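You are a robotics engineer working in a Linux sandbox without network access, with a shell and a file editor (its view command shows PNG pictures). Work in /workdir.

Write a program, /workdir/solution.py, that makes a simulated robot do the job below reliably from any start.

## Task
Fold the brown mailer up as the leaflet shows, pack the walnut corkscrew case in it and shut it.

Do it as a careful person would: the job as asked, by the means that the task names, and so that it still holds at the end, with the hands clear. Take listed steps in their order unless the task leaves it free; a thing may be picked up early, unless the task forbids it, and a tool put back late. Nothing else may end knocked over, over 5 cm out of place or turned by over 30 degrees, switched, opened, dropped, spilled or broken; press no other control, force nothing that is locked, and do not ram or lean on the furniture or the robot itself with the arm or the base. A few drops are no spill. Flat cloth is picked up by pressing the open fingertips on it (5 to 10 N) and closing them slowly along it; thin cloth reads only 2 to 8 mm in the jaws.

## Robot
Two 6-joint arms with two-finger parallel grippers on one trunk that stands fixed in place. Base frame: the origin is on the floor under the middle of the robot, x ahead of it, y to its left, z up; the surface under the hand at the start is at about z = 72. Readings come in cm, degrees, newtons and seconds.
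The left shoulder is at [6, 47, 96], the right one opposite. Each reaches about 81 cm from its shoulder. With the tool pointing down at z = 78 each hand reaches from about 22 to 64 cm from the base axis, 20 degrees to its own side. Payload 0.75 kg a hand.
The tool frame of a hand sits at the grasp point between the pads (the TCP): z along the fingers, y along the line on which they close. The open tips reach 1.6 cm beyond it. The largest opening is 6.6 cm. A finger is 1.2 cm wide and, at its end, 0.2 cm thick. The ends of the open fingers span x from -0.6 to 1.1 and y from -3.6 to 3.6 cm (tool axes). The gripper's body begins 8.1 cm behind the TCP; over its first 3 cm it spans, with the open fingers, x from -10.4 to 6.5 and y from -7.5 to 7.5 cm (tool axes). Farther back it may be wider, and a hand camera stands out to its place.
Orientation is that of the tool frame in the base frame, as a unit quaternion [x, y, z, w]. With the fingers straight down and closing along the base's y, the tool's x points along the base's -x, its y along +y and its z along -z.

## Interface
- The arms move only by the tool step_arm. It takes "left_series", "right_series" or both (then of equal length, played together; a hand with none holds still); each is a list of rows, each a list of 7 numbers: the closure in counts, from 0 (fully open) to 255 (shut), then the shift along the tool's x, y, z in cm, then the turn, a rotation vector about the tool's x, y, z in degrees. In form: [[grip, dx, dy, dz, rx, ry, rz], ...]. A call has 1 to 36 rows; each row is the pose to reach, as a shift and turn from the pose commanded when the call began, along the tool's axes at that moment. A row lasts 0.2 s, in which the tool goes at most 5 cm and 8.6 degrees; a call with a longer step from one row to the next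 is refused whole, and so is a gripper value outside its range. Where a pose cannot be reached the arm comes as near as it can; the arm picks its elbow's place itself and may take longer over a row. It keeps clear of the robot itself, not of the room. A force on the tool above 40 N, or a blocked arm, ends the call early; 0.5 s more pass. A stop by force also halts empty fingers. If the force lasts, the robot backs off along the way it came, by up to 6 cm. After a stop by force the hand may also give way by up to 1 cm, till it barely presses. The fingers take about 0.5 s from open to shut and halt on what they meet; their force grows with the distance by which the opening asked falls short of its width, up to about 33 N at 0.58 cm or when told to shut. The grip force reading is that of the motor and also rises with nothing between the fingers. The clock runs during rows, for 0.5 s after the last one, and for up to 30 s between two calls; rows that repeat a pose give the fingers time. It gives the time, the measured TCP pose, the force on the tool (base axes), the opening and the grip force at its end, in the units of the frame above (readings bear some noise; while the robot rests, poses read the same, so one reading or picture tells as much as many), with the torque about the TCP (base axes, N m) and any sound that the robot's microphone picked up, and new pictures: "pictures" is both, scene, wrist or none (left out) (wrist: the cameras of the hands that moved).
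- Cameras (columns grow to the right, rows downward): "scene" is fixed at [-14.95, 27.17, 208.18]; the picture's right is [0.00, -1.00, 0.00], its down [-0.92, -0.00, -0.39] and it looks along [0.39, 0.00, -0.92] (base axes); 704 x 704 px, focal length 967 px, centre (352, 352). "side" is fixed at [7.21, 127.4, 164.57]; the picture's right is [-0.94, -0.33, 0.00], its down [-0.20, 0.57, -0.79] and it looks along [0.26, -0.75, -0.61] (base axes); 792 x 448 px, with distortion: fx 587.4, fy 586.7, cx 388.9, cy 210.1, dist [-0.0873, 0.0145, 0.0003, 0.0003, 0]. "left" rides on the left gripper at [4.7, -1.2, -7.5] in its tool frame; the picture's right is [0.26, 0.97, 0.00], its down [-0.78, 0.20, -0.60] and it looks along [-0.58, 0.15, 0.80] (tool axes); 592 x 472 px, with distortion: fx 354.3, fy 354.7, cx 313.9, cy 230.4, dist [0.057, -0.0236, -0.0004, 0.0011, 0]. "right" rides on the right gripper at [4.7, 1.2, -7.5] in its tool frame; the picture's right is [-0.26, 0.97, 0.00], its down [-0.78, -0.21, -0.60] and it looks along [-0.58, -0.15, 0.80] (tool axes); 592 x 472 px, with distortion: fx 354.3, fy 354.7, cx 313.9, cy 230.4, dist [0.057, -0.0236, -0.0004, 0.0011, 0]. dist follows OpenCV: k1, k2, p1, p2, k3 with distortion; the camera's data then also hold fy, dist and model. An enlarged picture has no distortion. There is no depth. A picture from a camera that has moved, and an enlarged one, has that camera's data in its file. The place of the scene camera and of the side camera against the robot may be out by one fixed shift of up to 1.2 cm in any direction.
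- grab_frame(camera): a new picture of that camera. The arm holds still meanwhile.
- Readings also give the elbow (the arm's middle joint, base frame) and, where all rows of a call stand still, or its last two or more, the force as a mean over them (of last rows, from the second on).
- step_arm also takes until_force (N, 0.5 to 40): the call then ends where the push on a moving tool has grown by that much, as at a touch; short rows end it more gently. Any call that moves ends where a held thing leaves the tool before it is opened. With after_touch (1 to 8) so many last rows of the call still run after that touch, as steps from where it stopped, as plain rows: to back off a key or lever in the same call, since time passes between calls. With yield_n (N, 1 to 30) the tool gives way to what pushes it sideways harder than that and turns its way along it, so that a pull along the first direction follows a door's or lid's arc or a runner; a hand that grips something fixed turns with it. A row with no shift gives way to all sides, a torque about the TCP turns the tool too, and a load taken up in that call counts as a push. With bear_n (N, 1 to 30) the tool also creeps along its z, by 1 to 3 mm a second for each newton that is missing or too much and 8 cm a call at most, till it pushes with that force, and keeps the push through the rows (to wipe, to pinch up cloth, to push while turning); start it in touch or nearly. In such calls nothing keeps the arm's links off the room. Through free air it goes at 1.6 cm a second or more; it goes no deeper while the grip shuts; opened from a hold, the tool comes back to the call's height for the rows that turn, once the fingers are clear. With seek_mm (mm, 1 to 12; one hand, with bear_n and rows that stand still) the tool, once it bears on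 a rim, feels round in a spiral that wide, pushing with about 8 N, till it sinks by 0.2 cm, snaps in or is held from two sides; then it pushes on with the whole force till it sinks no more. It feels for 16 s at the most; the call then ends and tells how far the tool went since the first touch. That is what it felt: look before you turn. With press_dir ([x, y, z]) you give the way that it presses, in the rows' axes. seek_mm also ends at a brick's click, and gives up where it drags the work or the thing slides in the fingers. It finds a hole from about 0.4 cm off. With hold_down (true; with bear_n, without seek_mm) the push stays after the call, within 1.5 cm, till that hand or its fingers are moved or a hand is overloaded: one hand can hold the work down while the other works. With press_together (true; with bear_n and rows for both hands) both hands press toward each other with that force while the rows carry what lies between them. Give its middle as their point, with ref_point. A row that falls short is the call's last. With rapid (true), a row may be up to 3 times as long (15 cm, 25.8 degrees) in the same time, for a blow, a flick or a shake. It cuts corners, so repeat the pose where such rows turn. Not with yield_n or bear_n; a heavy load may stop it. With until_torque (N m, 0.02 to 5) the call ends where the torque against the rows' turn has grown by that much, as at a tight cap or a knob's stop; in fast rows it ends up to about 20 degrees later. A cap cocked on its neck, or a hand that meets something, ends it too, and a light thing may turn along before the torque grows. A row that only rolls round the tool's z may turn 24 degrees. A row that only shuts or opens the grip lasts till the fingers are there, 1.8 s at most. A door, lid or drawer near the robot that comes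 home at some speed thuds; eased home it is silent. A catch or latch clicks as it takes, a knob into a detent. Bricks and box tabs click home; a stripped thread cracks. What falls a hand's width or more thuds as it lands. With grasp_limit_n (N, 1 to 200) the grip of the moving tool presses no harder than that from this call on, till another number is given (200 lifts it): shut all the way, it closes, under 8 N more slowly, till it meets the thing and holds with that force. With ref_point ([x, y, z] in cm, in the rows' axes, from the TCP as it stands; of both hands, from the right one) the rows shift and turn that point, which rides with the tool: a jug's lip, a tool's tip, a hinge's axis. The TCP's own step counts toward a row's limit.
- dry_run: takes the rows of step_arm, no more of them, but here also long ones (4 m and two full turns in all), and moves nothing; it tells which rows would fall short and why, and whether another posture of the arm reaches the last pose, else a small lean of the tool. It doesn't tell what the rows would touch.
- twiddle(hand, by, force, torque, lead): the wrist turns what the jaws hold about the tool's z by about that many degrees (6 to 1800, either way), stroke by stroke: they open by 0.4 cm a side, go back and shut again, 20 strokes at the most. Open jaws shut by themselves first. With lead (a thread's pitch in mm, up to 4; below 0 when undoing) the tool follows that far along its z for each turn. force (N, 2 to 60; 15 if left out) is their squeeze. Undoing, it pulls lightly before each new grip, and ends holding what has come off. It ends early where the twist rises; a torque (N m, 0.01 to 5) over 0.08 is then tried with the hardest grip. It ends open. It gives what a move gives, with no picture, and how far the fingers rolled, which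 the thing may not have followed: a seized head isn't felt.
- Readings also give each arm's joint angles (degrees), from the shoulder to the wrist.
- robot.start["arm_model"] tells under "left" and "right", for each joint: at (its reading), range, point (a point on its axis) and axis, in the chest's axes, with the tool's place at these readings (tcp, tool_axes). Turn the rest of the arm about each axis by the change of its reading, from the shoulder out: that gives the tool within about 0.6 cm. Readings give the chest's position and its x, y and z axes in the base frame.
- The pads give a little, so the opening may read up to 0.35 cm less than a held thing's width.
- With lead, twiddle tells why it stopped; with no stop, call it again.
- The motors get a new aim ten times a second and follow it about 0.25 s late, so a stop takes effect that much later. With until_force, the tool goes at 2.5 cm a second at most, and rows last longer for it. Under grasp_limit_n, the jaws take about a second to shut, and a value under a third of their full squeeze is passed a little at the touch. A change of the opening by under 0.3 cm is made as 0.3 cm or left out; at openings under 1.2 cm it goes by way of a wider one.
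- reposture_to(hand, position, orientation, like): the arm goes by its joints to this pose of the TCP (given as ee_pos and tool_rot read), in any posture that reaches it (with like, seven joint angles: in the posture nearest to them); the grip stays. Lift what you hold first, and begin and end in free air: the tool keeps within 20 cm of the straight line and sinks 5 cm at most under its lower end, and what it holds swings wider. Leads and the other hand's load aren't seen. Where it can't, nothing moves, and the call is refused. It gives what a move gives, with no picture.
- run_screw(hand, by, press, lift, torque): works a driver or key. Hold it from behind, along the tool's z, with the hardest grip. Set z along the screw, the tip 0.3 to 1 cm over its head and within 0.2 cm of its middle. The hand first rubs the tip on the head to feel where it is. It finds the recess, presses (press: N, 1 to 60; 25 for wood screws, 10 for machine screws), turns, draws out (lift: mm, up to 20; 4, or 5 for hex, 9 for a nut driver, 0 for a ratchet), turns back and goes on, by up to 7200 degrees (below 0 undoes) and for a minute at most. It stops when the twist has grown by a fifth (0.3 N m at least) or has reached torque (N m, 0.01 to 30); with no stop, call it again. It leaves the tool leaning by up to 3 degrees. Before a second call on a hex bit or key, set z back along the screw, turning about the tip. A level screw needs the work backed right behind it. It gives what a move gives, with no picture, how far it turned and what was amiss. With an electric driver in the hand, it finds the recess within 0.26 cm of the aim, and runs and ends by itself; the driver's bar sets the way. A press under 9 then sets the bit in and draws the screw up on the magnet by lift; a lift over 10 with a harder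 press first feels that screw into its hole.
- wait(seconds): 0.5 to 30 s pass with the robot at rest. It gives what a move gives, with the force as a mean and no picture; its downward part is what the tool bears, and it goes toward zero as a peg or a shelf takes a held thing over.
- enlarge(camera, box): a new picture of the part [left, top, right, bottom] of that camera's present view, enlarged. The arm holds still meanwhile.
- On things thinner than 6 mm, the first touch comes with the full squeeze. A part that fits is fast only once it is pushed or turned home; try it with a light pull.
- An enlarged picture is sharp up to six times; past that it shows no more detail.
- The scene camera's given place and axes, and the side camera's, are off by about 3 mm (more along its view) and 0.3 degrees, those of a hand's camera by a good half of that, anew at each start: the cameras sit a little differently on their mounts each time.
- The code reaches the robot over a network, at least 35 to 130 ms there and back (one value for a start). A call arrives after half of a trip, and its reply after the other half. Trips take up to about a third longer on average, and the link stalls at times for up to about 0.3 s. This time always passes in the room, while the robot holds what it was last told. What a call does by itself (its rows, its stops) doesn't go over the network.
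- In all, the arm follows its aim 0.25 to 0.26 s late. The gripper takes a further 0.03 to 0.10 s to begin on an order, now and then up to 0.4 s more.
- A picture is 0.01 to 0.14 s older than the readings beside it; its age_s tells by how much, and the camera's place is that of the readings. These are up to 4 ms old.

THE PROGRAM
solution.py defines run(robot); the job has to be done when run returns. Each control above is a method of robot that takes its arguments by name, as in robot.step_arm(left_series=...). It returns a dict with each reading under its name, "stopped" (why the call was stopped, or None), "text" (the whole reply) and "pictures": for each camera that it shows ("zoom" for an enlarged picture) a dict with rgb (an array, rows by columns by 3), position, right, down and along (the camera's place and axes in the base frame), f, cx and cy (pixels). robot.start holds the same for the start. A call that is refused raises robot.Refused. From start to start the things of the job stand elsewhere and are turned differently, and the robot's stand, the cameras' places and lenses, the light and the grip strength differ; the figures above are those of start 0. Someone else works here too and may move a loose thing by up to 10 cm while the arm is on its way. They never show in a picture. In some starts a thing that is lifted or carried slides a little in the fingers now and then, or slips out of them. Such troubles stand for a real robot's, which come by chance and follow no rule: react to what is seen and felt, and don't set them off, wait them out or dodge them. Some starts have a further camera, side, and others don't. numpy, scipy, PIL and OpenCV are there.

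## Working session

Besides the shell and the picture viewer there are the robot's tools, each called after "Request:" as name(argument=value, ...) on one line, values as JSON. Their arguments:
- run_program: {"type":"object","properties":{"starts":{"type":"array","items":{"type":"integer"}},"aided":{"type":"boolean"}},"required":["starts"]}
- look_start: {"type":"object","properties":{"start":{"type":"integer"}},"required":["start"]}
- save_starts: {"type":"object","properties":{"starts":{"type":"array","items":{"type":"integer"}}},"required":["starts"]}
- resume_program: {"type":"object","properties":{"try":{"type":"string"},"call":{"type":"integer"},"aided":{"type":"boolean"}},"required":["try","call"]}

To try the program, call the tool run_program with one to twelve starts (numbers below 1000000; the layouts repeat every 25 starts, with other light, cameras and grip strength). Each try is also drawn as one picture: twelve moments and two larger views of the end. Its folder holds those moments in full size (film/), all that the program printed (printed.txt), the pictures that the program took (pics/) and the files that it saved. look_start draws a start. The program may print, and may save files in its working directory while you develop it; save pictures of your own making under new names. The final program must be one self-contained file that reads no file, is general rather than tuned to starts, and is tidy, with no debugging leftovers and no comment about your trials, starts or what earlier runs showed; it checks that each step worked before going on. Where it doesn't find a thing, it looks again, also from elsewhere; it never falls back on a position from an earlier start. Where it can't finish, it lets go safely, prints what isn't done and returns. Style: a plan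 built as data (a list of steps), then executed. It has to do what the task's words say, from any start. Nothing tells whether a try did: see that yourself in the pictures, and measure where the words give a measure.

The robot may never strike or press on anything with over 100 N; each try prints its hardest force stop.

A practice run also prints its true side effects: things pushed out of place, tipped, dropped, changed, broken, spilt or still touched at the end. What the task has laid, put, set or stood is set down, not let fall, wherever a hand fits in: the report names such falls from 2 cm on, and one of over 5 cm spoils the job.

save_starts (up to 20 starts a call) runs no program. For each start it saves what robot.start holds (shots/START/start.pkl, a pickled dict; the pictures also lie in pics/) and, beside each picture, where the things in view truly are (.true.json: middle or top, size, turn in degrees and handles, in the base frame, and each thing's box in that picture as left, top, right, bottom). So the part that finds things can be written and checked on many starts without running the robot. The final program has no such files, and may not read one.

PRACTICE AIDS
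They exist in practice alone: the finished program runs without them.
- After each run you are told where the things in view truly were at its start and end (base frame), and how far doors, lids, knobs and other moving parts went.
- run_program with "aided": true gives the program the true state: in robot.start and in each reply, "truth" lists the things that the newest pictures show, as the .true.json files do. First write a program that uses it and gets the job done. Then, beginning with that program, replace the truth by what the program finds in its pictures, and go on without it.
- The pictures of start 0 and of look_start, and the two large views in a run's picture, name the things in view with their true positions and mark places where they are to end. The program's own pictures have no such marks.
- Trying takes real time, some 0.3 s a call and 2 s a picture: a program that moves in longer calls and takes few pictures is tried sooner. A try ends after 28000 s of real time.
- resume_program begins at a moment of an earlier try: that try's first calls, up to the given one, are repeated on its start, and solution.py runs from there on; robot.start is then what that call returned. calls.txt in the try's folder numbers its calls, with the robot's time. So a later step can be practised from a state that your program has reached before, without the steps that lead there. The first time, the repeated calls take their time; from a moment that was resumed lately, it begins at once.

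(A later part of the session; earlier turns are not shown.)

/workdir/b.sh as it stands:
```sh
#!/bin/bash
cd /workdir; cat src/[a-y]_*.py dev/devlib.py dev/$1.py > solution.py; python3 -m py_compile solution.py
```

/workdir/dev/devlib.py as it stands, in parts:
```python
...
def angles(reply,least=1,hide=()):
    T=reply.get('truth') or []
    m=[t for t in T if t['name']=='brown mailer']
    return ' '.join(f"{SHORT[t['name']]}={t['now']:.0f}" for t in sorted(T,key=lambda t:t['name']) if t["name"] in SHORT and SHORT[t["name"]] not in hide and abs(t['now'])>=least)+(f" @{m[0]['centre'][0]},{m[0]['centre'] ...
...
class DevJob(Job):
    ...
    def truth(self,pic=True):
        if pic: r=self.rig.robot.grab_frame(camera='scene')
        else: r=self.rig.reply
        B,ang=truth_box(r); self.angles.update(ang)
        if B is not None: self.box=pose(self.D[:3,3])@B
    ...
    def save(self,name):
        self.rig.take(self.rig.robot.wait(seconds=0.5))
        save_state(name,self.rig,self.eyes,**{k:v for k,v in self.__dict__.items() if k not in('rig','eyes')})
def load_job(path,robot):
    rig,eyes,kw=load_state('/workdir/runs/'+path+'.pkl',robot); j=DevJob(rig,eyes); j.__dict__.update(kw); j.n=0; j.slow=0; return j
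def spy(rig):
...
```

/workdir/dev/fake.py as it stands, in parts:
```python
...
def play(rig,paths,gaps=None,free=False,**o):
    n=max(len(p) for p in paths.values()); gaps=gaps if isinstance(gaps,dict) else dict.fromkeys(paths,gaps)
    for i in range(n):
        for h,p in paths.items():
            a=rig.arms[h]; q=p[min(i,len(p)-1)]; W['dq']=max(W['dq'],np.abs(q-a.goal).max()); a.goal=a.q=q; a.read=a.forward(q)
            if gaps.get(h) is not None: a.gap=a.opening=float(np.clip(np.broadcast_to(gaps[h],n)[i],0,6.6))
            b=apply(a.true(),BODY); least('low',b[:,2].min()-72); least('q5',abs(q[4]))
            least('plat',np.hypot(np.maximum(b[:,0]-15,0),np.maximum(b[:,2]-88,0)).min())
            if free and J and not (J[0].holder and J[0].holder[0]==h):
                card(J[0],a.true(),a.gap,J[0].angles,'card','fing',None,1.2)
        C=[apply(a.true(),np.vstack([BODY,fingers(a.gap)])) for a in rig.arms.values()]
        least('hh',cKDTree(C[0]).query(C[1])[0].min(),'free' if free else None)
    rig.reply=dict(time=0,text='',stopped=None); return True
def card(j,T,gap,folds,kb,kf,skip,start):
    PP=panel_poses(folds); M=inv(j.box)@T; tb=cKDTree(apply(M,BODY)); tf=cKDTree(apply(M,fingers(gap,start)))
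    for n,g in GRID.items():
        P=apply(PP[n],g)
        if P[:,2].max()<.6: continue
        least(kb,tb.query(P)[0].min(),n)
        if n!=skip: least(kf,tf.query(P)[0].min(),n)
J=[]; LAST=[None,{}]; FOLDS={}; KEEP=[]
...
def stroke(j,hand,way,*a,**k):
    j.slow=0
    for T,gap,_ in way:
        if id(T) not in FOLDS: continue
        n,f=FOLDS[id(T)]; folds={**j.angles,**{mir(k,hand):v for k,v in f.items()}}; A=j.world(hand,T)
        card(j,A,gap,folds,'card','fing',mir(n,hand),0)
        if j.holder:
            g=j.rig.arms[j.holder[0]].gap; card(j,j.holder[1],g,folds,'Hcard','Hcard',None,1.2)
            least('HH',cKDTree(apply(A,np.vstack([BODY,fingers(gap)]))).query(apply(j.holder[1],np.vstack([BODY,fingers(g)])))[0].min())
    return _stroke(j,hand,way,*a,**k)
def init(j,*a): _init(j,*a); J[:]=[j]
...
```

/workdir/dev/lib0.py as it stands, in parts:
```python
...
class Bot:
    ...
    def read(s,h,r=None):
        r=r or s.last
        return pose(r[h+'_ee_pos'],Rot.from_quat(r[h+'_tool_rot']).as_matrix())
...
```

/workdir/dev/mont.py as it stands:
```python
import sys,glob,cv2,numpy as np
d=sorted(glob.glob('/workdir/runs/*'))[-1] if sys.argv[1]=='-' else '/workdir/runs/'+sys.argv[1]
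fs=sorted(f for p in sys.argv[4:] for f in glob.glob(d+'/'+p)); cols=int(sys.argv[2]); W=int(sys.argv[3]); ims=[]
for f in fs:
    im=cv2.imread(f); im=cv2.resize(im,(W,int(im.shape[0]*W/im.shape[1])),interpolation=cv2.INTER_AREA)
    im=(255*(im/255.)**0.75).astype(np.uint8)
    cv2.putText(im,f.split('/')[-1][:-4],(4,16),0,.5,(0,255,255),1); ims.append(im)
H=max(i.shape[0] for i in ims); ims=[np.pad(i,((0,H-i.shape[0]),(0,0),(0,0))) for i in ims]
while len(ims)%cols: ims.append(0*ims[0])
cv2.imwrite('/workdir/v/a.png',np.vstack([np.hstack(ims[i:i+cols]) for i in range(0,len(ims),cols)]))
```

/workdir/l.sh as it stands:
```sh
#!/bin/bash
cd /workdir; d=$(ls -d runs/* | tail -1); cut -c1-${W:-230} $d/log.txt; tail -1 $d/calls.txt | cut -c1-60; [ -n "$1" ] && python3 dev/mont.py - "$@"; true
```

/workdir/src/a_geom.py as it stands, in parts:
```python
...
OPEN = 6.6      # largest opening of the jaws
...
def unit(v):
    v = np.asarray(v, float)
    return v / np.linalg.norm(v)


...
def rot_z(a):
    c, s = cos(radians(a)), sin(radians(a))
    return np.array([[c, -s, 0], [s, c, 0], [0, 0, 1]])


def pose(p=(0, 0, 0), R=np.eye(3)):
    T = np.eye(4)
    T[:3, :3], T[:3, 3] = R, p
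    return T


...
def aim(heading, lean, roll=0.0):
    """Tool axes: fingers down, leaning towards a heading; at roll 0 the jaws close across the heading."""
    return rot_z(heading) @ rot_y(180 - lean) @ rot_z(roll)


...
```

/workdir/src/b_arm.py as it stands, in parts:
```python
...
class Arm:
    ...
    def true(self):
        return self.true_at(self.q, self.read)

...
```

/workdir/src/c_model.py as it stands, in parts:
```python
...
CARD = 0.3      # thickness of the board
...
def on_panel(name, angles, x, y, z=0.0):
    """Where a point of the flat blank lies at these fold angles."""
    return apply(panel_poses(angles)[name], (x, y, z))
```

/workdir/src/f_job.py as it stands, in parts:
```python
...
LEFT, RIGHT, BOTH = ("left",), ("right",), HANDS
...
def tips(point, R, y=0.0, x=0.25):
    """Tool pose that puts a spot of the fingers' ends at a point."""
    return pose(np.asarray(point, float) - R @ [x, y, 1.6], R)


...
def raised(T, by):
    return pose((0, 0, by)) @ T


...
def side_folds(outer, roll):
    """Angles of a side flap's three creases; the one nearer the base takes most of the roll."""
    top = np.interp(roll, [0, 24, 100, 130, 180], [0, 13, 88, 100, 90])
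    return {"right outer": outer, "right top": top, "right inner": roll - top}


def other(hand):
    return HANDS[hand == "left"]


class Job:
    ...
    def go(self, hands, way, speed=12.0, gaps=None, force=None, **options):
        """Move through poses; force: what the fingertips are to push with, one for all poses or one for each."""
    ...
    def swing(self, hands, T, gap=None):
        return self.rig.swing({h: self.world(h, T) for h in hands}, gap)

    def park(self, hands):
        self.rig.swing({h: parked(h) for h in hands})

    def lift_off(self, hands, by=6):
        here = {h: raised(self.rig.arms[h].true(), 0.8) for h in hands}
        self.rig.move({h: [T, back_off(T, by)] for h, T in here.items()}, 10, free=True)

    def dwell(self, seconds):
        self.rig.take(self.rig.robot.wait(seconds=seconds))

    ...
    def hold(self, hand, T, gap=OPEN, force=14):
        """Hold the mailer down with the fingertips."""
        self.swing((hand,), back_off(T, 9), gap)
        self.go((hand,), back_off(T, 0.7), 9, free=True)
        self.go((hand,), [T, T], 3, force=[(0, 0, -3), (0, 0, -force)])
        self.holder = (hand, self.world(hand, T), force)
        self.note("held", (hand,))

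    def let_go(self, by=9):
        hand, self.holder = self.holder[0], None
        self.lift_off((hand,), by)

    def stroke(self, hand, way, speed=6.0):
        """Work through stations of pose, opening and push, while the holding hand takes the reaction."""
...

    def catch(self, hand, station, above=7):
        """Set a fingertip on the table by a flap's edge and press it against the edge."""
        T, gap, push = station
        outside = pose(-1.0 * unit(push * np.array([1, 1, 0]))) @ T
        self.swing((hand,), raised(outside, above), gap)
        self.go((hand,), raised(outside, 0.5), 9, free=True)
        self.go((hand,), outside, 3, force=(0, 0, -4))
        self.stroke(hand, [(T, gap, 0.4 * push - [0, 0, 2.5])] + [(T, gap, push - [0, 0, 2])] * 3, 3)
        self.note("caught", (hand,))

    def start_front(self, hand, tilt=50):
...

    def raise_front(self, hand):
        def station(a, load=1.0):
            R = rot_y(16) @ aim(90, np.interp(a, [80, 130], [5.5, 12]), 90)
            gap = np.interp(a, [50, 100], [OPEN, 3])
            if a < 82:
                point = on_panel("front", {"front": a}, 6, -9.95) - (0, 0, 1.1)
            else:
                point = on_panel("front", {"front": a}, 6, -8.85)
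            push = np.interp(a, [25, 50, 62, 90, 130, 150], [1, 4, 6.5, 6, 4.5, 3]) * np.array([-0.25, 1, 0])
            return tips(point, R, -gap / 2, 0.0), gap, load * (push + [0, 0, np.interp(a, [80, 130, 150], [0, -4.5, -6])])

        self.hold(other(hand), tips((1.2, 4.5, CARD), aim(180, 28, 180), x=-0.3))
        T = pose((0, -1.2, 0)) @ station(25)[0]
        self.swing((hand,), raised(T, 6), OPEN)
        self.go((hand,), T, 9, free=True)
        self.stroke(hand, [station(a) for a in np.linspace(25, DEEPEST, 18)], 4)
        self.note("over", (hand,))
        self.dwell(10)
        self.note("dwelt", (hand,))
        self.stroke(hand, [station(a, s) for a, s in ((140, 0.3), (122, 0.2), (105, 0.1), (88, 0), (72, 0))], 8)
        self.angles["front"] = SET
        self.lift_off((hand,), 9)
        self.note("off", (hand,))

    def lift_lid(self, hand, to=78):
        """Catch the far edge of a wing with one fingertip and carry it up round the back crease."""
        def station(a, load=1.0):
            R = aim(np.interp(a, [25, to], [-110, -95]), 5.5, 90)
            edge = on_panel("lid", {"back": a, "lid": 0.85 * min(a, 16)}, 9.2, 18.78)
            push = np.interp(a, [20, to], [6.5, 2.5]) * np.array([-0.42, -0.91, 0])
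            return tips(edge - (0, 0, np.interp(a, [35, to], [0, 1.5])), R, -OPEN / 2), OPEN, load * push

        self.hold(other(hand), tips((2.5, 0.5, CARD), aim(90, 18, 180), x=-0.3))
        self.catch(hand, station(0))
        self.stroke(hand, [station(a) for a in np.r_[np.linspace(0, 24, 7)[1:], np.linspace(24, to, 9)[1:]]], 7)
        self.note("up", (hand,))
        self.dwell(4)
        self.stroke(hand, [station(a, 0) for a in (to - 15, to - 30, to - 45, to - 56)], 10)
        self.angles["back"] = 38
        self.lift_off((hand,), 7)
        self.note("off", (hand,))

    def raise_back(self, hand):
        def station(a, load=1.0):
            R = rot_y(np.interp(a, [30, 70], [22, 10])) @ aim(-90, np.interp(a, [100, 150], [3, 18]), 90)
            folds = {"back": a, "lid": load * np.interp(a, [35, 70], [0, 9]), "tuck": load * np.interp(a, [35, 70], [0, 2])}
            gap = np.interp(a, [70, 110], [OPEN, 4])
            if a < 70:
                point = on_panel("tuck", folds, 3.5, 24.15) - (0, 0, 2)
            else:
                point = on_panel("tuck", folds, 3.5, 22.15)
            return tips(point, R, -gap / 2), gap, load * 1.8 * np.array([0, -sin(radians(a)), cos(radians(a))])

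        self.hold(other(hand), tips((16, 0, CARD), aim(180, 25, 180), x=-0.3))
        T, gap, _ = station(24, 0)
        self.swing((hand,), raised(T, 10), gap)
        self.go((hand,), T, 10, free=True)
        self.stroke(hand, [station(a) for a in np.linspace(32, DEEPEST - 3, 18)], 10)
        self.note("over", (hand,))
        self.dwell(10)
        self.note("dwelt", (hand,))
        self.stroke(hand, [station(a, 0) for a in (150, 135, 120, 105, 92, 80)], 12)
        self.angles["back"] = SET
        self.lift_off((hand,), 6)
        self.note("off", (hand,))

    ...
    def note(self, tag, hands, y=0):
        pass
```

Request:
resume_program(try="023_start2", call=49, aided=true)

```text
start 2: the program ran to its end; ended at 213 s after 53 calls; force stops 0; side effects: none; picture: runs/037_start2/film.png
truly, at the start (base frame, cm): brown mailer middle [29.2, 1.5, 72.1], turned -78.0 degrees; walnut corkscrew case middle [58.2, -10.7, 73.4], turned 57.0 degrees; brown mailer inside top [29.6, 1.6, 72.3], turned -78.0 degrees; brown mailer right inner wall middle [32.7, -14.8, 72.1], turned to 0.0 degrees (shut 90.0, open 0.0); brown mailer right wall top middle [32.1, -12.2, 72.1], turned to 0.0 degrees (shut 90.0, open 0.0); brown mailer left lid wing middle [42.0, 13.9, 72.1], turned to 0.0 degrees (shut 90.0, open 0.0); brown mailer left back ear middle [34.2, 13.5, 72.1], turned to 0.0 degrees (shut 90.0, open 0.0); brown mailer right outer wall middle [31.6, -9.5, 72.1], turned to -0.0 degrees (shut 90.0, open 0.0); brown mailer right back ear middle [38.7, -7.4, 72.1], turned to 0.0 degrees (shut 90.0, open 0.0); brown mailer lid middle [43.8, 4.6, 72.1], turned to -0.0 degrees (shut 90.0, open 0.0); brown mailer back wall middle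 [36.6, 3.1, 72.1], turned to -0.0 degrees (shut 90.0, open 0.0); brown mailer tuck flap middle [50.7, 6.1, 72.1], turned to 0.0 degrees (shut 90.0, open 0.0); brown mailer left outer wall middle [26.9, 12.5, 72.1], turned to -0.0 degrees (shut 90.0, open 0.0); brown mailer right front ear middle [24.2, -10.5, 72.1], turned to -0.0 degrees (shut 90.0, open 0.0); brown mailer right lid wing middle [45.9, -4.5, 72.1], turned to 0.0 degrees (shut 90.0, open 0.0); brown mailer left wall top middle [26.3, 15.2, 72.1], turned to -0.0 degrees (shut 90.0, open 0.0)
truly, at the end (base frame, cm): brown mailer middle [34.2, 3.4, 72.2], turned -85.0 degrees; walnut corkscrew case middle [58.2, -10.7, 73.4], turned 57.0 degrees; brown mailer inside top [34.6, 3.5, 72.3], turned -85.0 degrees; brown mailer right inner wall middle [35.7, -13.1, 72.2], turned to 0.1 degrees (shut 90.0, open 0.0); brown mailer right wall top middle [35.5, -10.5, 72.2], turned to -0.1 degrees (shut 90.0, open 0.0); brown mailer right outer wall middle [35.2, -7.8, 72.2], turned to 0.0 degrees (shut 90.0, open 0.0); brown mailer right front ear middle [29.4, -7.7, 74.5], turned to -15.9 degrees (shut 90.0, open 0.0); brown mailer right back ear middle [42.5, -6.5, 72.2], turned to 0.4 degrees (shut 90.0, open 0.0); brown mailer right lid wing middle [50.0, -4.5, 72.3], turned to 0.2 degrees (shut 90.0, open 0.0); brown mailer front wall middle [29.0, 3.0, 74.6], turned to 87.7 degrees (shut 90.0, open 0.0); brown mailer left inner wall middle [32.6, 20.0, 72.2], turned to -0.0 degrees (shut 90.0, open 0.0); brown mailer back wall middle [41.7, 4.1, 72.2], turned to 2.0 degrees (shut 90.0, open 0.0); brown mailer left front ear middle [27.4, 13.5, 74.5], turned to -15.9 degrees (shut 90.0, open 0.0);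 brown mailer left wall top middle [32.9, 17.4, 72.2], turned to 0.4 degrees (shut 90.0, open 0.0); brown mailer left outer wall middle [33.1, 14.7, 72.2], turned to 0.1 degrees (shut 90.0, open 0.0); brown mailer left back ear middle [40.6, 14.8, 72.2], turned to 0.4 degrees (shut 90.0, open 0.0)
truly, parts that move: brown mailer right inner wall turns from 90 (shut) to 0 (open) degrees: 0 at the start, 0 to 0.3 on the way, 0.1 at the end; brown mailer right wall top turns from 90 (shut) to 0 (open) degrees: 0 at the start, -0.2 to 0.6 on the way, -0.1 at the end; brown mailer left lid wing turns from 90 (shut) to 0 (open) degrees: 0 at the start, 0 to 0.8 on the way, 0.7 at the end; brown mailer left back ear turns from 90 (shut) to 0 (open) degrees: 0 at the start, 0 to 0.4 on the way, 0.4 at the end; brown mailer right outer wall turns from 90 (shut) to 0 (open) degrees: -0 at the start, -0.1 to 0.6 on the way, 0 at the end; brown mailer right back ear turns from 90 (shut) to 0 (open) degrees: 0 at the start, 0 to 0.4 on the way, 0.4 at the end; brown mailer lid turns from 90 (shut) to 0 (open) degrees: -0 at the start, -1.4 to 0.1 on the way, -1.4 at the end; brown mailer back wall turns from 90 (shut) to 0 (open) degrees: -0 at the start, -0.1 to 2 on the way, 2 at the end
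```

```bash
cd /workdir; ./l.sh
```

```text
85s pinched L miss(-0.0 -0.0 -0.0) g4.5 F16  @34.6,4.4 -87 t0  
88s tilted L miss(-0.1 0.1 -0.0) g4.4 F29 F=51 @34.6,4.4 -87 t0  
94s eased L miss(-0.1 0.7 -0.6) g1.7 F15 F=23 @34.4,4.5 -86 t0  
95s opened L miss(0.1 -0.1 0.0) g5.5 F11 F=22 @34.7,4.3 -86 t0  
97s off F=22 @34.8,4.2 -86 t0  
105s held R miss(0.3 0.1 -0.2) g6.6 F19 F=22 @34.9,4.3 -86 t0  
113s over L miss(0.3 -0.0 0.5) g3.0 F25 H(0.5 -0.1 -0.2) F17 F=144 lfe=-17 rfe=-17 @34.8,4.2 -86 t0  
124s dwelt L miss(0.3 0.1 0.3) g3.0 F15 H(0.5 -0.1 -0.2) F17 F=148 lfe=-34 rfe=-34 @34.8,4.2 -86 t0  
127s off H(0.5 -0.1 -0.2) F16 F=88 lfe=-16 rfe=-16 @34.8,4.2 -86 t0  
saved s3 t 135.9
148s held R miss(-0.0 -0.2 -0.1) g6.6 F16 F=88 lfe=-16 rfe=-16 @34.8,4.1 -86 t0  
155s caught L miss(-0.1 -0.2 0.1) g6.6 F21 H(-0.2 0.1 -0.0) F9 F=88 lfe=-16 rfe=-16 @34.7,4.1 -86 t0  
160s up L miss(0.6 -1.0 -0.2) g6.6 F17 H(0.1 0.1 -0.1) F12 F=88 lfe=-16 rfe=-16 @34.5,3.7 -85 t0  
168s off H(0.2 0.0 -0.1) F19 F=88 lfe=-16 rfe=-16 @34.4,3.6 -85 t0  
saved s4 t 171.5
184s held R miss(0.2 -0.1 -0.2) g6.6 F19 F=88 rfe=-16 @34.3,3.5 -85 t0  
193s over L miss(-0.2 -0.1 -0.2) g4.1 F5 H(0.2 -0.1 -0.1) F14 F=88 lfe=-16 rfe=-16 @34.3,3.5 -85 t0  
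204s dwelt L miss(-0.3 -0.2 -0.4) g4.1 F4 H(0.2 -0.1 -0.1) F15 F=88 lfe=-16 rfe=-16 @34.3,3.5 -85 t0  
208s off H(0.2 -0.1 -0.2) F16 F=88 lfe=-16 rfe=-16 @34.3,3.5 -85 t0  
saved s5 t 213.4
102 213.4 s wait
```

```bash
cd /workdir && cp src/f_job.py dev/f_job_friction.py && python3 - <<'EOF'
s=open('src/f_job.py').read()
old=s[s.index('    def catch(self'):s.index('    def raise_front')]
s=s.replace(old,'''    def loosen(self, hand, crease, outward, span, tilt, roll=90, low=2.5):
        """Pinch a flat panel between its crease and its far edge and tilt the hand, so that the panel stays a little raised."""
        hands, press = (hand,), (0, 0, -10)
        wide, along = min(span + 1.4, OPEN), rot_z(outward)[:, 0]

        def pinned(angle, gap, inside=0.0):
            return tips(np.r_[crease, CARD] - inside * along, aim(outward + 180, -angle, roll), np.sign(roll) * (gap / 2 + 0.2))

        T = pinned(-low, wide, (wide - span) / 2 + 0.05)
        self.swing(hands, raised(T, 7), wide)
        self.go(hands, raised(T, 0.5), 9, free=True)
        self.go(hands, T, 3, force=(0, 0, -5))
        self.go(hands, [pinned(-low, span - 0.35)] * 5, 3, 0, force=press, grasp_limit_n=20)
        self.note("pinched", hands)
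        gap = self.rig.arms[hand].gap
        self.go(hands, [pinned(a, gap) for a in np.linspace(-low, tilt, 7)[1:]], 6, force=press)
        self.note("tilted", hands)
        self.dwell(5)
        self.note("dwelt", hands)
        self.go(hands, pinned(0.7 * tilt, gap), 6, force=(0, 0, -5))
        self.note("eased", hands)
        self.go(hands, [raised(pinned(0.6 * tilt, gap), 0.5)] + [raised(pinned(0.55 * tilt, gap + 1, 0.3), 0.6)] * 2, 3, [0, gap + 1, gap + 1], grasp_limit_n=200)
        self.note("opened", hands)
        self.go(hands, [raised(pinned(0.4 * tilt, gap + 1, 0.3), 2), raised(pinned(5, gap + 1), 7)], 9, free=True)
        self.note("off", hands)

''')
old=s[s.index('    def lift_lid'):s.index('    def raise_back')]
s=s.replace(old,'''    def lift_lid(self, hand, to=78):
        """Hook a fingertip behind a wing and carry it up round the back crease."""
        def station(a, load=1.0):
            R = aim(np.interp(a, [25, to], [-110, -95]), 5.5, 90)
            edge = on_panel("lid", {"back": a, "lid": load * np.interp(a, [15, 35], [0, 9])}, 9.2, 18.78)
            push = np.interp(a, [15, 30, to], [2, 3.5, 2.2]) * np.array([-0.42, -0.91, 0])
            return tips(edge - (0, 0, 2), R, -OPEN / 2), OPEN, load * push

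        self.hold(other(hand), tips((2.5, 0.3, CARD), aim(90, 14, 180), x=-0.3))
        T = pose((0.4, 1.0, 0)) @ station(13, 0)[0]
        self.swing((hand,), raised(T, 7), OPEN)
        self.go((hand,), T, 9, free=True)
        self.stroke(hand, [station(a) for a in np.r_[13, np.linspace(13, to, 10)]], 6)
        self.note("up", (hand,))
        self.dwell(4)
        self.stroke(hand, [station(a, 0) for a in (to - 15, to - 30, to - 45, to - 56)], 10)
        self.angles["back"] = 38
        self.lift_off((hand,), 7)
        self.note("off", (hand,))

''')
open('src/f_job.py','w').write(s)
EOF
grep " wait" runs/037_start2/calls.txt | cut -c1-40
cat > dev/e17.py <<'EOF'


def run(robot):
    j=load_job('037_start2/s3',robot); rig=j.rig; spy(rig); j.truth(); j.angles['front']=88
    j.park(RIGHT)
    j.loosen('left',(4.5,5.15),90,4.8,35,low=0); j.truth(); j.angles['back']=15
    j.swing(LEFT,pose((12,14,14),aim(-110,0,90)))
    j.lift_lid('left'); j.let_go(); j.truth(); j.save('s4')
    j.raise_back('left'); j.swing(LEFT,pose((20,-2,22),aim(180,10,0))); j.let_go(); j.truth(); j.save('s5')
    for h in ('left','right'):
        j.park((other(h),))
        j.swing((h,),pose((17,-2,14),aim(180,0,-90)))
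        j.loosen(h,(13.64,-1.9),0,5.33,38,-90); j.truth()
    j.save('s6')
EOF
./b.sh e17 && python3 dev/fake.py | cut -c1-170; cat >> dev/fake.py <<'EOF'
EOF
```

```text
40 63.1 s wait
49 76.1 s wait
56 92.3 s wait
67 123.6 s wait
73 135.9 s wait
83 164.1 s wait
88 171.5 s wait
96 203.9 s wait
102 213.4 s wait
pinched l[ 47 54 70 -2 61 -47]
tilted  l[ 61 46 95 -56 40 12] low=3.1
eased   l[ 57 45 90 -37 40 -9] low=4.4
opened  l[ 55 44 87 -27 43 -20]
off     l[ 50 41 77 -7 62 -41] card=5.3
held    r[ 63  56  67 -11  53 -113] low=5.9 plat=4.8 card=4.8 fing=2.9
up      l[ 46 32 83  4 70 -45] hh=2.8 low=5.9 plat=5.5 HH=2.4 card=2.5(tuck) fing=0.1(tuck) Hcard=1.5(lid)
off     l[ 36 52 48  3 85 -38] hh=3.2 low=5.9 plat=5.3 HH=3.7 card=1.8(tuck) fing=0.2(tuck) Hcard=2.7
held    r[ 40 38 109 48 27 85] low=3.8 plat=4.4 card=2.9 fing=1.5(front)
over    l[ 58 30 100 24 56 -53] low=3.8 plat=3.9 card=2.4(tuck) fing=0.1(lid) Hcard=1.6(right wing)
off     l[ 45 29 66  7 82 -50] low=3.8 plat=5.8 card=5.9 fing=2.0(lid) Hcard=1.6(right wing)
pinched l[ 45  31 117  1  33 -141] low=4.6 plat=4.8 card=2.5 fing=1.9(left front ear)
tilted  l[ 58  55  77 -18  85 -118] low=2.6 plat=4.9
eased   l[ 56  47  88 -15  71 -120] low=4.0 plat=5.6
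opened  l[ 54  42  93 -14  66 -122] plat=5.6
off     l[ 50  25 107  -6  55 -131] plat=5.4 card=1.3(left wing) fing=2.1(left front ear)
pinched r[ 50  39 100  5  40 -136] card=2.5 fing=2.6
tilted  r[ 62  67  51 -15  94 -119] low=2.3
eased   r[ 60  57  66 -12  79 -119] low=3.8
opened  r[ 58  51  73 -10  73 -120]
off     r[ 54  34  89  -1  60 -128] card=1.3(right wing) fing=2.7
```

```bash
cd /workdir && sed -i 's/9.2, 18.78)/9.8, 18.56)/' src/f_job.py && python3 - <<'EOF'
s=open('dev/fake.py').read()
s=s.replace("""'card','fing',None,1.2)
        C=""","""'card','fing',None,1.2)
            elif J and not INS and len(paths)==1: card(J[0],a.true(),a.gap,J[0].angles,'card','fing',None,2.5)
        C=""")
s=s.replace("J=[];","INS=[]; J=[];").replace("    return _stroke(j,hand,way,*a,**k)","    INS.append(1); _stroke(j,hand,way,*a,**k); INS.clear()")
open('dev/fake.py','w').write(s)
EOF
./b.sh e17 && python3 dev/fake.py | cut -c1-170 | grep -E "tilted|up"
```

```text
tilted  l[ 61 46 95 -56 40 12] low=3.1 card=0.2(front) fing=2.4(front)
up      l[ 45 32 85  4 70 -46] hh=2.8 low=5.9 plat=5.5 HH=2.9 card=2.4(tuck) fing=0.1(left wing) Hcard=1.5(lid)
tilted  l[ 58  55  77 -18  85 -118] low=2.6 plat=4.9 card=0.1(front) fing=0.6(front)
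tilted  r[ 62  67  51 -15  94 -119] low=2.3 card=0.2(front) fing=0.5(front)
```

```bash
cd /workdir && sed -i 's/(13.64,-1.9)/(13.64,-1.7)/' dev/e17.py && ./b.sh e17
```

```text
(no output)
```

Request:
resume_program(try="037_start2", call=73, aided=true)

```text
start 2: the program ran to its end; ended at 287 s after 64 calls; force stops 1, the hardest at 40 N; side effects: none; picture: runs/038_start2/film.png
truly, at the start (base frame, cm): brown mailer middle [29.2, 1.5, 72.1], turned -78.0 degrees; walnut corkscrew case middle [58.2, -10.7, 73.4], turned 57.0 degrees; brown mailer inside top [29.6, 1.6, 72.3], turned -78.0 degrees; brown mailer right inner wall middle [32.7, -14.8, 72.1], turned to 0.0 degrees (shut 90.0, open 0.0); brown mailer right wall top middle [32.1, -12.2, 72.1], turned to 0.0 degrees (shut 90.0, open 0.0); brown mailer left lid wing middle [42.0, 13.9, 72.1], turned to 0.0 degrees (shut 90.0, open 0.0); brown mailer left back ear middle [34.2, 13.5, 72.1], turned to 0.0 degrees (shut 90.0, open 0.0); brown mailer right outer wall middle [31.6, -9.5, 72.1], turned to -0.0 degrees (shut 90.0, open 0.0); brown mailer right back ear middle [38.7, -7.4, 72.1], turned to 0.0 degrees (shut 90.0, open 0.0); brown mailer lid middle [43.8, 4.6, 72.1], turned to -0.0 degrees (shut 90.0, open 0.0); brown mailer back wall middle [36.6, 3.1, 72.1], turned to -0.0 degrees (shut 90.0, open 0.0); brown mailer tuck flap middle [50.7, 6.1, 72.1], turned to 0.0 degrees (shut 90.0, open 0.0); brown mailer left outer wall middle [26.9, 12.5, 72.1], turned to -0.0 degrees (shut 90.0, open 0.0); brown mailer right front ear middle [24.2, -10.5, 72.1], turned to -0.0 degrees (shut 90.0, open 0.0); brown mailer right lid wing middle [45.9, -4.5, 72.1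], turned to 0.0 degrees (shut 90.0, open 0.0); brown mailer left wall top middle [26.3, 15.2, 72.1], turned to -0.0 degrees (shut 90.0, open 0.0)
truly, at the end (base frame, cm): brown mailer middle [34.6, 3.1, 72.2], turned -84.0 degrees; walnut corkscrew case middle [58.2, -10.7, 73.4], turned 57.0 degrees; brown mailer inside top [35.0, 3.1, 72.3], turned -84.0 degrees; brown mailer right inner wall middle [36.2, -13.5, 72.2], turned to 0.2 degrees (shut 90.0, open 0.0); brown mailer right wall top middle [35.9, -10.8, 72.2], turned to -0.2 degrees (shut 90.0, open 0.0); brown mailer right front ear middle [29.6, -8.1, 74.3], turned to -15.9 degrees (shut 90.0, open 0.0); brown mailer right outer wall middle [35.7, -8.1, 72.2], turned to -0.0 degrees (shut 90.0, open 0.0); brown mailer right back ear middle [43.0, -6.8, 72.2], turned to 0.5 degrees (shut 90.0, open 0.0); brown mailer front wall middle [29.1, 2.6, 74.5], turned to 82.3 degrees (shut 90.0, open 0.0); brown mailer right lid wing middle [50.5, -4.8, 72.2], turned to 0.3 degrees (shut 90.0, open 0.0); brown mailer back wall middle [42.1, 3.8, 72.2], turned to -0.0 degrees (shut 90.0, open 0.0); brown mailer lid middle [49.5, 4.5, 72.2], turned to 0.0 degrees (shut 90.0, open 0.0); brown mailer left front ear middle [27.5, 13.1, 74.3], turned to -15.9 degrees (shut 90.0, open 0.0); brown mailer left outer wall middle [33.5, 14.3, 72.2], turned to 0.2 degrees (shut 90.0, open 0.0); brown mailer left back ear middle [40.9, 14.5, 72.2], turned to 0.5 degrees (shut 90.0, open 0.0); brown mailer tuck flap middle [56.5, 5.2, 72.2], turned to -0.0 degrees (shut 90.0, open 0.0)
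truly, parts that move: brown mailer right inner wall turns from 90 (shut) to 0 (open) degrees: 0 at the start, 0 to 1.9 on the way, 0.2 at the end; brown mailer right wall top turns from 90 (shut) to 0 (open) degrees: 0 at the start, -0.5 to 0.6 on the way, -0.2 at the end; brown mailer left lid wing turns from 90 (shut) to 0 (open) degrees: 0 at the start, 0 to 0.4 on the way, 0.4 at the end; brown mailer left back ear turns from 90 (shut) to 0 (open) degrees: 0 at the start, 0 to 0.5 on the way, 0.5 at the end; brown mailer right outer wall turns from 90 (shut) to 0 (open) degrees: -0 at the start, -0.1 to 0.6 on the way, -0 at the end; brown mailer right back ear turns from 90 (shut) to 0 (open) degrees: 0 at the start, 0 to 0.5 on the way, 0.5 at the end; brown mailer lid turns from 90 (shut) to 0 (open) degrees: -0 at the start, -0.1 to 0.2 on the way, 0 at the end; brown mailer back wall turns from 90 (shut) to 0 (open) degrees: -0 at the start, -0.1 to 0.2 on the way, -0 at the end
```

```bash
cd /workdir; ./l.sh
```

```text
146s pinched L miss(-0.1 -0.0 -0.0) g2.4 F16 F=88 lfe=-16 @35.0,4.1 -86 t0  
148s tilted L miss(-0.6 -0.1 -0.7) g0.0 F8 F=84 lfe=-16 @34.5,4.4 -85 t0  
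154s dwelt L miss(-0.6 -0.2 -0.7) g0.0 F9 F=82 lfe=-16 @34.5,4.4 -85 t0  
155s eased L miss(-0.6 -0.1 -0.5) g0.0 F5 F=82 lfe=-16 @34.6,4.3 -85 t0  
157s opened L miss(-0.2 0.0 -0.1) g3.3 F5 F=82 lfe=-16 @34.6,4.3 -85 t0  
159s off F=82 lfe=-16 @34.6,4.3 -85 t0  
169s held R miss(-0.1 -0.1 -0.1) g6.5 F22 F=82 lfe=-16 rfe=-16 @34.5,4.2 -85 t0  
177s up L miss(0.6 -0.6 -0.1) g6.6 F16 H(-0.1 -0.2 -0.1) F14 F=82 lfe=-16 rfe=-16 @34.5,4.2 -85 t0  
185s off H(0.0 -0.2 -0.1) F19 F=82 lfe=-16 rfe=-16 @34.4,4.1 -85 t0  
saved s4 t 188.7
201s held R miss(0.3 -0.0 -0.2) g6.6 F19 F=82 rfe=-16 @34.4,4.1 -85 t0  
210s over L miss(-0.2 -0.1 -0.1) g4.1 F5 H(0.3 -0.0 -0.2) F15 F=82 lfe=-16 rfe=-16 @34.4,4.1 -85 t0  
221s dwelt L miss(-0.3 -0.2 -0.4) g4.1 F4 H(0.3 -0.0 -0.2) F17 F=82 lfe=-16 rfe=-16 @34.4,4.1 -85 t0  
225s off H(0.3 -0.0 -0.2) F16 F=82 lfe=-16 rfe=-16 @34.4,4.1 -85 t0  
saved s5 t 230.2
243s pinched L miss(-0.3 -0.0 -0.0) g4.9 F17 F=82 lfe=-16 rfe=-16 @34.3,4.3 -85 t0  
245s tilted L miss(-0.0 0.1 -0.2) g4.2 F23 F=82 lfe=-16 li=38 rfe=-16 @34.8,3.8 -84 t0  
251s dwelt L miss(0.0 0.1 -0.2) g4.2 F21 F=82 lfe=-16 li=39 rfe=-16 @34.8,3.7 -84 t0  
252s eased L miss(0.2 -0.1 -0.4) g1.0 F12 F=82 lfe=-16 li=15 rfe=-16 @34.8,3.6 -84 t0  
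255s opened L miss(0.1 0.0 -0.1) g5.8 F14 F=82 lfe=-16 li=15 rfe=-16 @34.8,3.6 -84 t0  
257s off F=82 lfe=-16 li=15 rfe=-16 @34.8,3.6 -84 t0  
   TXT stopped in row 5 (right hand): the force on the tool passed its limit at 40 N (the readings are from after the stop); the commanded pose is now the measured one
272s pinched R miss(0.3 -0.0 -0.0) g4.3 F5 F=82 lfe=-16 rfe=-16 @34.8,3.6 -84 t0 stopped in row 5 (right hand): the force on the tool passed its limit at 40 N (the reading 
274s tilted R miss(-0.2 -0.9 -1.4) g0.0 F17 F=82 lfe=-16 rfe=-16 @34.6,3.1 -84 t0  
280s dwelt R miss(-0.2 -0.9 -1.3) g0.0 F13 F=82 lfe=-16 rfe=-16 @34.6,3.1 -84 t0  
281s eased R miss(-0.0 -0.4 -0.7) g0.0 F19 F=82 lfe=-16 rfe=-16 @34.6,3.1 -84 t0  
284s opened R miss(-0.0 -0.3 -0.3) g5.3 F18 F=82 lfe=-16 rfe=-16 @34.6,3.1 -84 t0  
285s off F=82 lfe=-16 rfe=-16 @34.6,3.1 -84 t0  
saved s6 t 286.6
137 286.6 s wait
```

```bash
cd /workdir && cp src/f_job.py dev/f_job_loosen.py && python3 - <<'EOF'
s=open('src/f_job.py').read()
s=s.replace('''    def loosen(self''','''    def catch(self, hand, station, above=7):
        """Set a fingertip on the table by a flap's edge, press it against the edge and begin to lift, slowly."""
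        T, gap, push = station
        outside = pose(-1.0 * unit(push)) @ T
        self.swing((hand,), raised(outside, above), gap)
        self.go((hand,), raised(outside, 0.5), 9, free=True)
        way = [(outside, gap, (0, 0, -6))] + [(T, gap, s * push - [0, 0, down]) for s, down in ((0.5, 6), (1, 6), (1, 6), (1, 4), (1, 2), (1, 0))]
        self.stroke(hand, way + [(raised(T, z), gap, push) for z in (0.1, 0.25)], 2.5)

    def loosen(self''')
open('src/f_job.py','w').write(s)
EOF
cat > dev/e18.py <<'EOF'


def run(robot):
    j=load_job('037_start2/s3',robot); rig=j.rig; spy(rig); j.truth(); j.angles['front']=88
    rng=np.random.default_rng(1); j.hide=('F','lfe','rfe')
    j.park(RIGHT)
    def trial(hand,kind,F):
        E=pose(rng.uniform(-1,1,3)*[.25,.25,.15])
        def station(a,load=1):
            if kind=='lid':
                edge = on_panel("lid", {"back": a, "lid": 0.8 * a}, 9.6, 18.63)
                return E@tips(edge, aim(-110, 5.5, 90), -OPEN / 2), OPEN, load*F*np.array([-0.45, -0.89, 0])
            point = on_panel("right inner", side_folds(a*.7, 1.5*a), 18.97, -2)
            return E@tips(point, aim(180, 5.5, -90), OPEN / 2), OPEN, load*F*np.array([-1., 0, 0])
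        j.catch(hand,station(0),4)
        j.stroke(hand,[station(a) for a in (1.5,2.5,4,6,8,10)],2.5)
        j.note(f'{hand[0]} {kind} F{F} {np.round(E[:3,3],2)}',(hand,))
        j.stroke(hand,[station(10,-.5)],5); j.lift_off((hand,),2); j.truth(False)
        if kind=='lid':
            pass
    for hand in ('left','right'):
        j.swing((hand,),pose((14,14,12),aim(-110,0,90)),OPEN)
        j.hold(other(hand), tips((2.5, 0.3, CARD), aim(90, 14, 180), x=-0.3))
        for F in (6,6,4,4,2.5): trial(hand,'lid',F)
        j.swing((hand,),pose((20,8,14),aim(180,0,90)),OPEN); j.swing((hand,),pose((22,0,14),aim(180,0,-90)),OPEN)
        for F in (7,5,3.5): trial(hand,'side',F)
        j.park((hand,)); j.let_go(); j.truth()
EOF
./b.sh e18 && python3 dev/fake.py | cut -c1-170 | awk 'NR%3==1'
```

```text
held    r[ 63  56  67 -11  53 -113] low=5.9 plat=4.8 card=2.1(front) fing=1.2(front)
l lid F4 [ 0.16 -0.05  0.01] l[ 38 56 55  5 75 -39] hh=4.8 low=5.9 plat=4.8
l side F7 [-0.02 -0.18 -0.03] l[ 47  26 117  6  33 -143] hh=2.3 low=5.9 plat=4.1 fing=1.8(left front ear)
held    l[ 59  46  88 -19  46 -111] hh=4.6 low=5.8 plat=4.5 card=2.5 fing=1.4(front)
Traceback (most recent call last):
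  File "/workdir/solution.py", line 701, in catch
    self.swing((hand,), raised(outside, above), gap)
    ~~~~~~~~~~^^^^^^^^^^^^^^^^^^^^^^^^^^^^^^^^^^^^^^
  File "/workdir/solution.py", line 634, in swing
    return self.rig.swing({h: self.world(h, T) for h in hands}, gap)
           ~~~~~~~~~~~~~~^^^^^^^^^^^^^^^^^^^^^^^^^^^^^^^^^^^^^^^^^^^
  File "/workdir/solution.py", line 259, in swing
    return self.play({h: self.swing_path(h, self.arms[h].reach(T)) for h, T in goals.items()}, gap, free=True)
                                            ~~~~~~~~~~~~~~~~~~^^^
  File "/workdir/solution.py", line 185, in reach
    raise Failed(f"the {self.hand} hand cannot reach {np.round(T[:3, 3], 1)}")
solution.Failed: the right hand cannot reach [52.5 -4.1 77.9]
```

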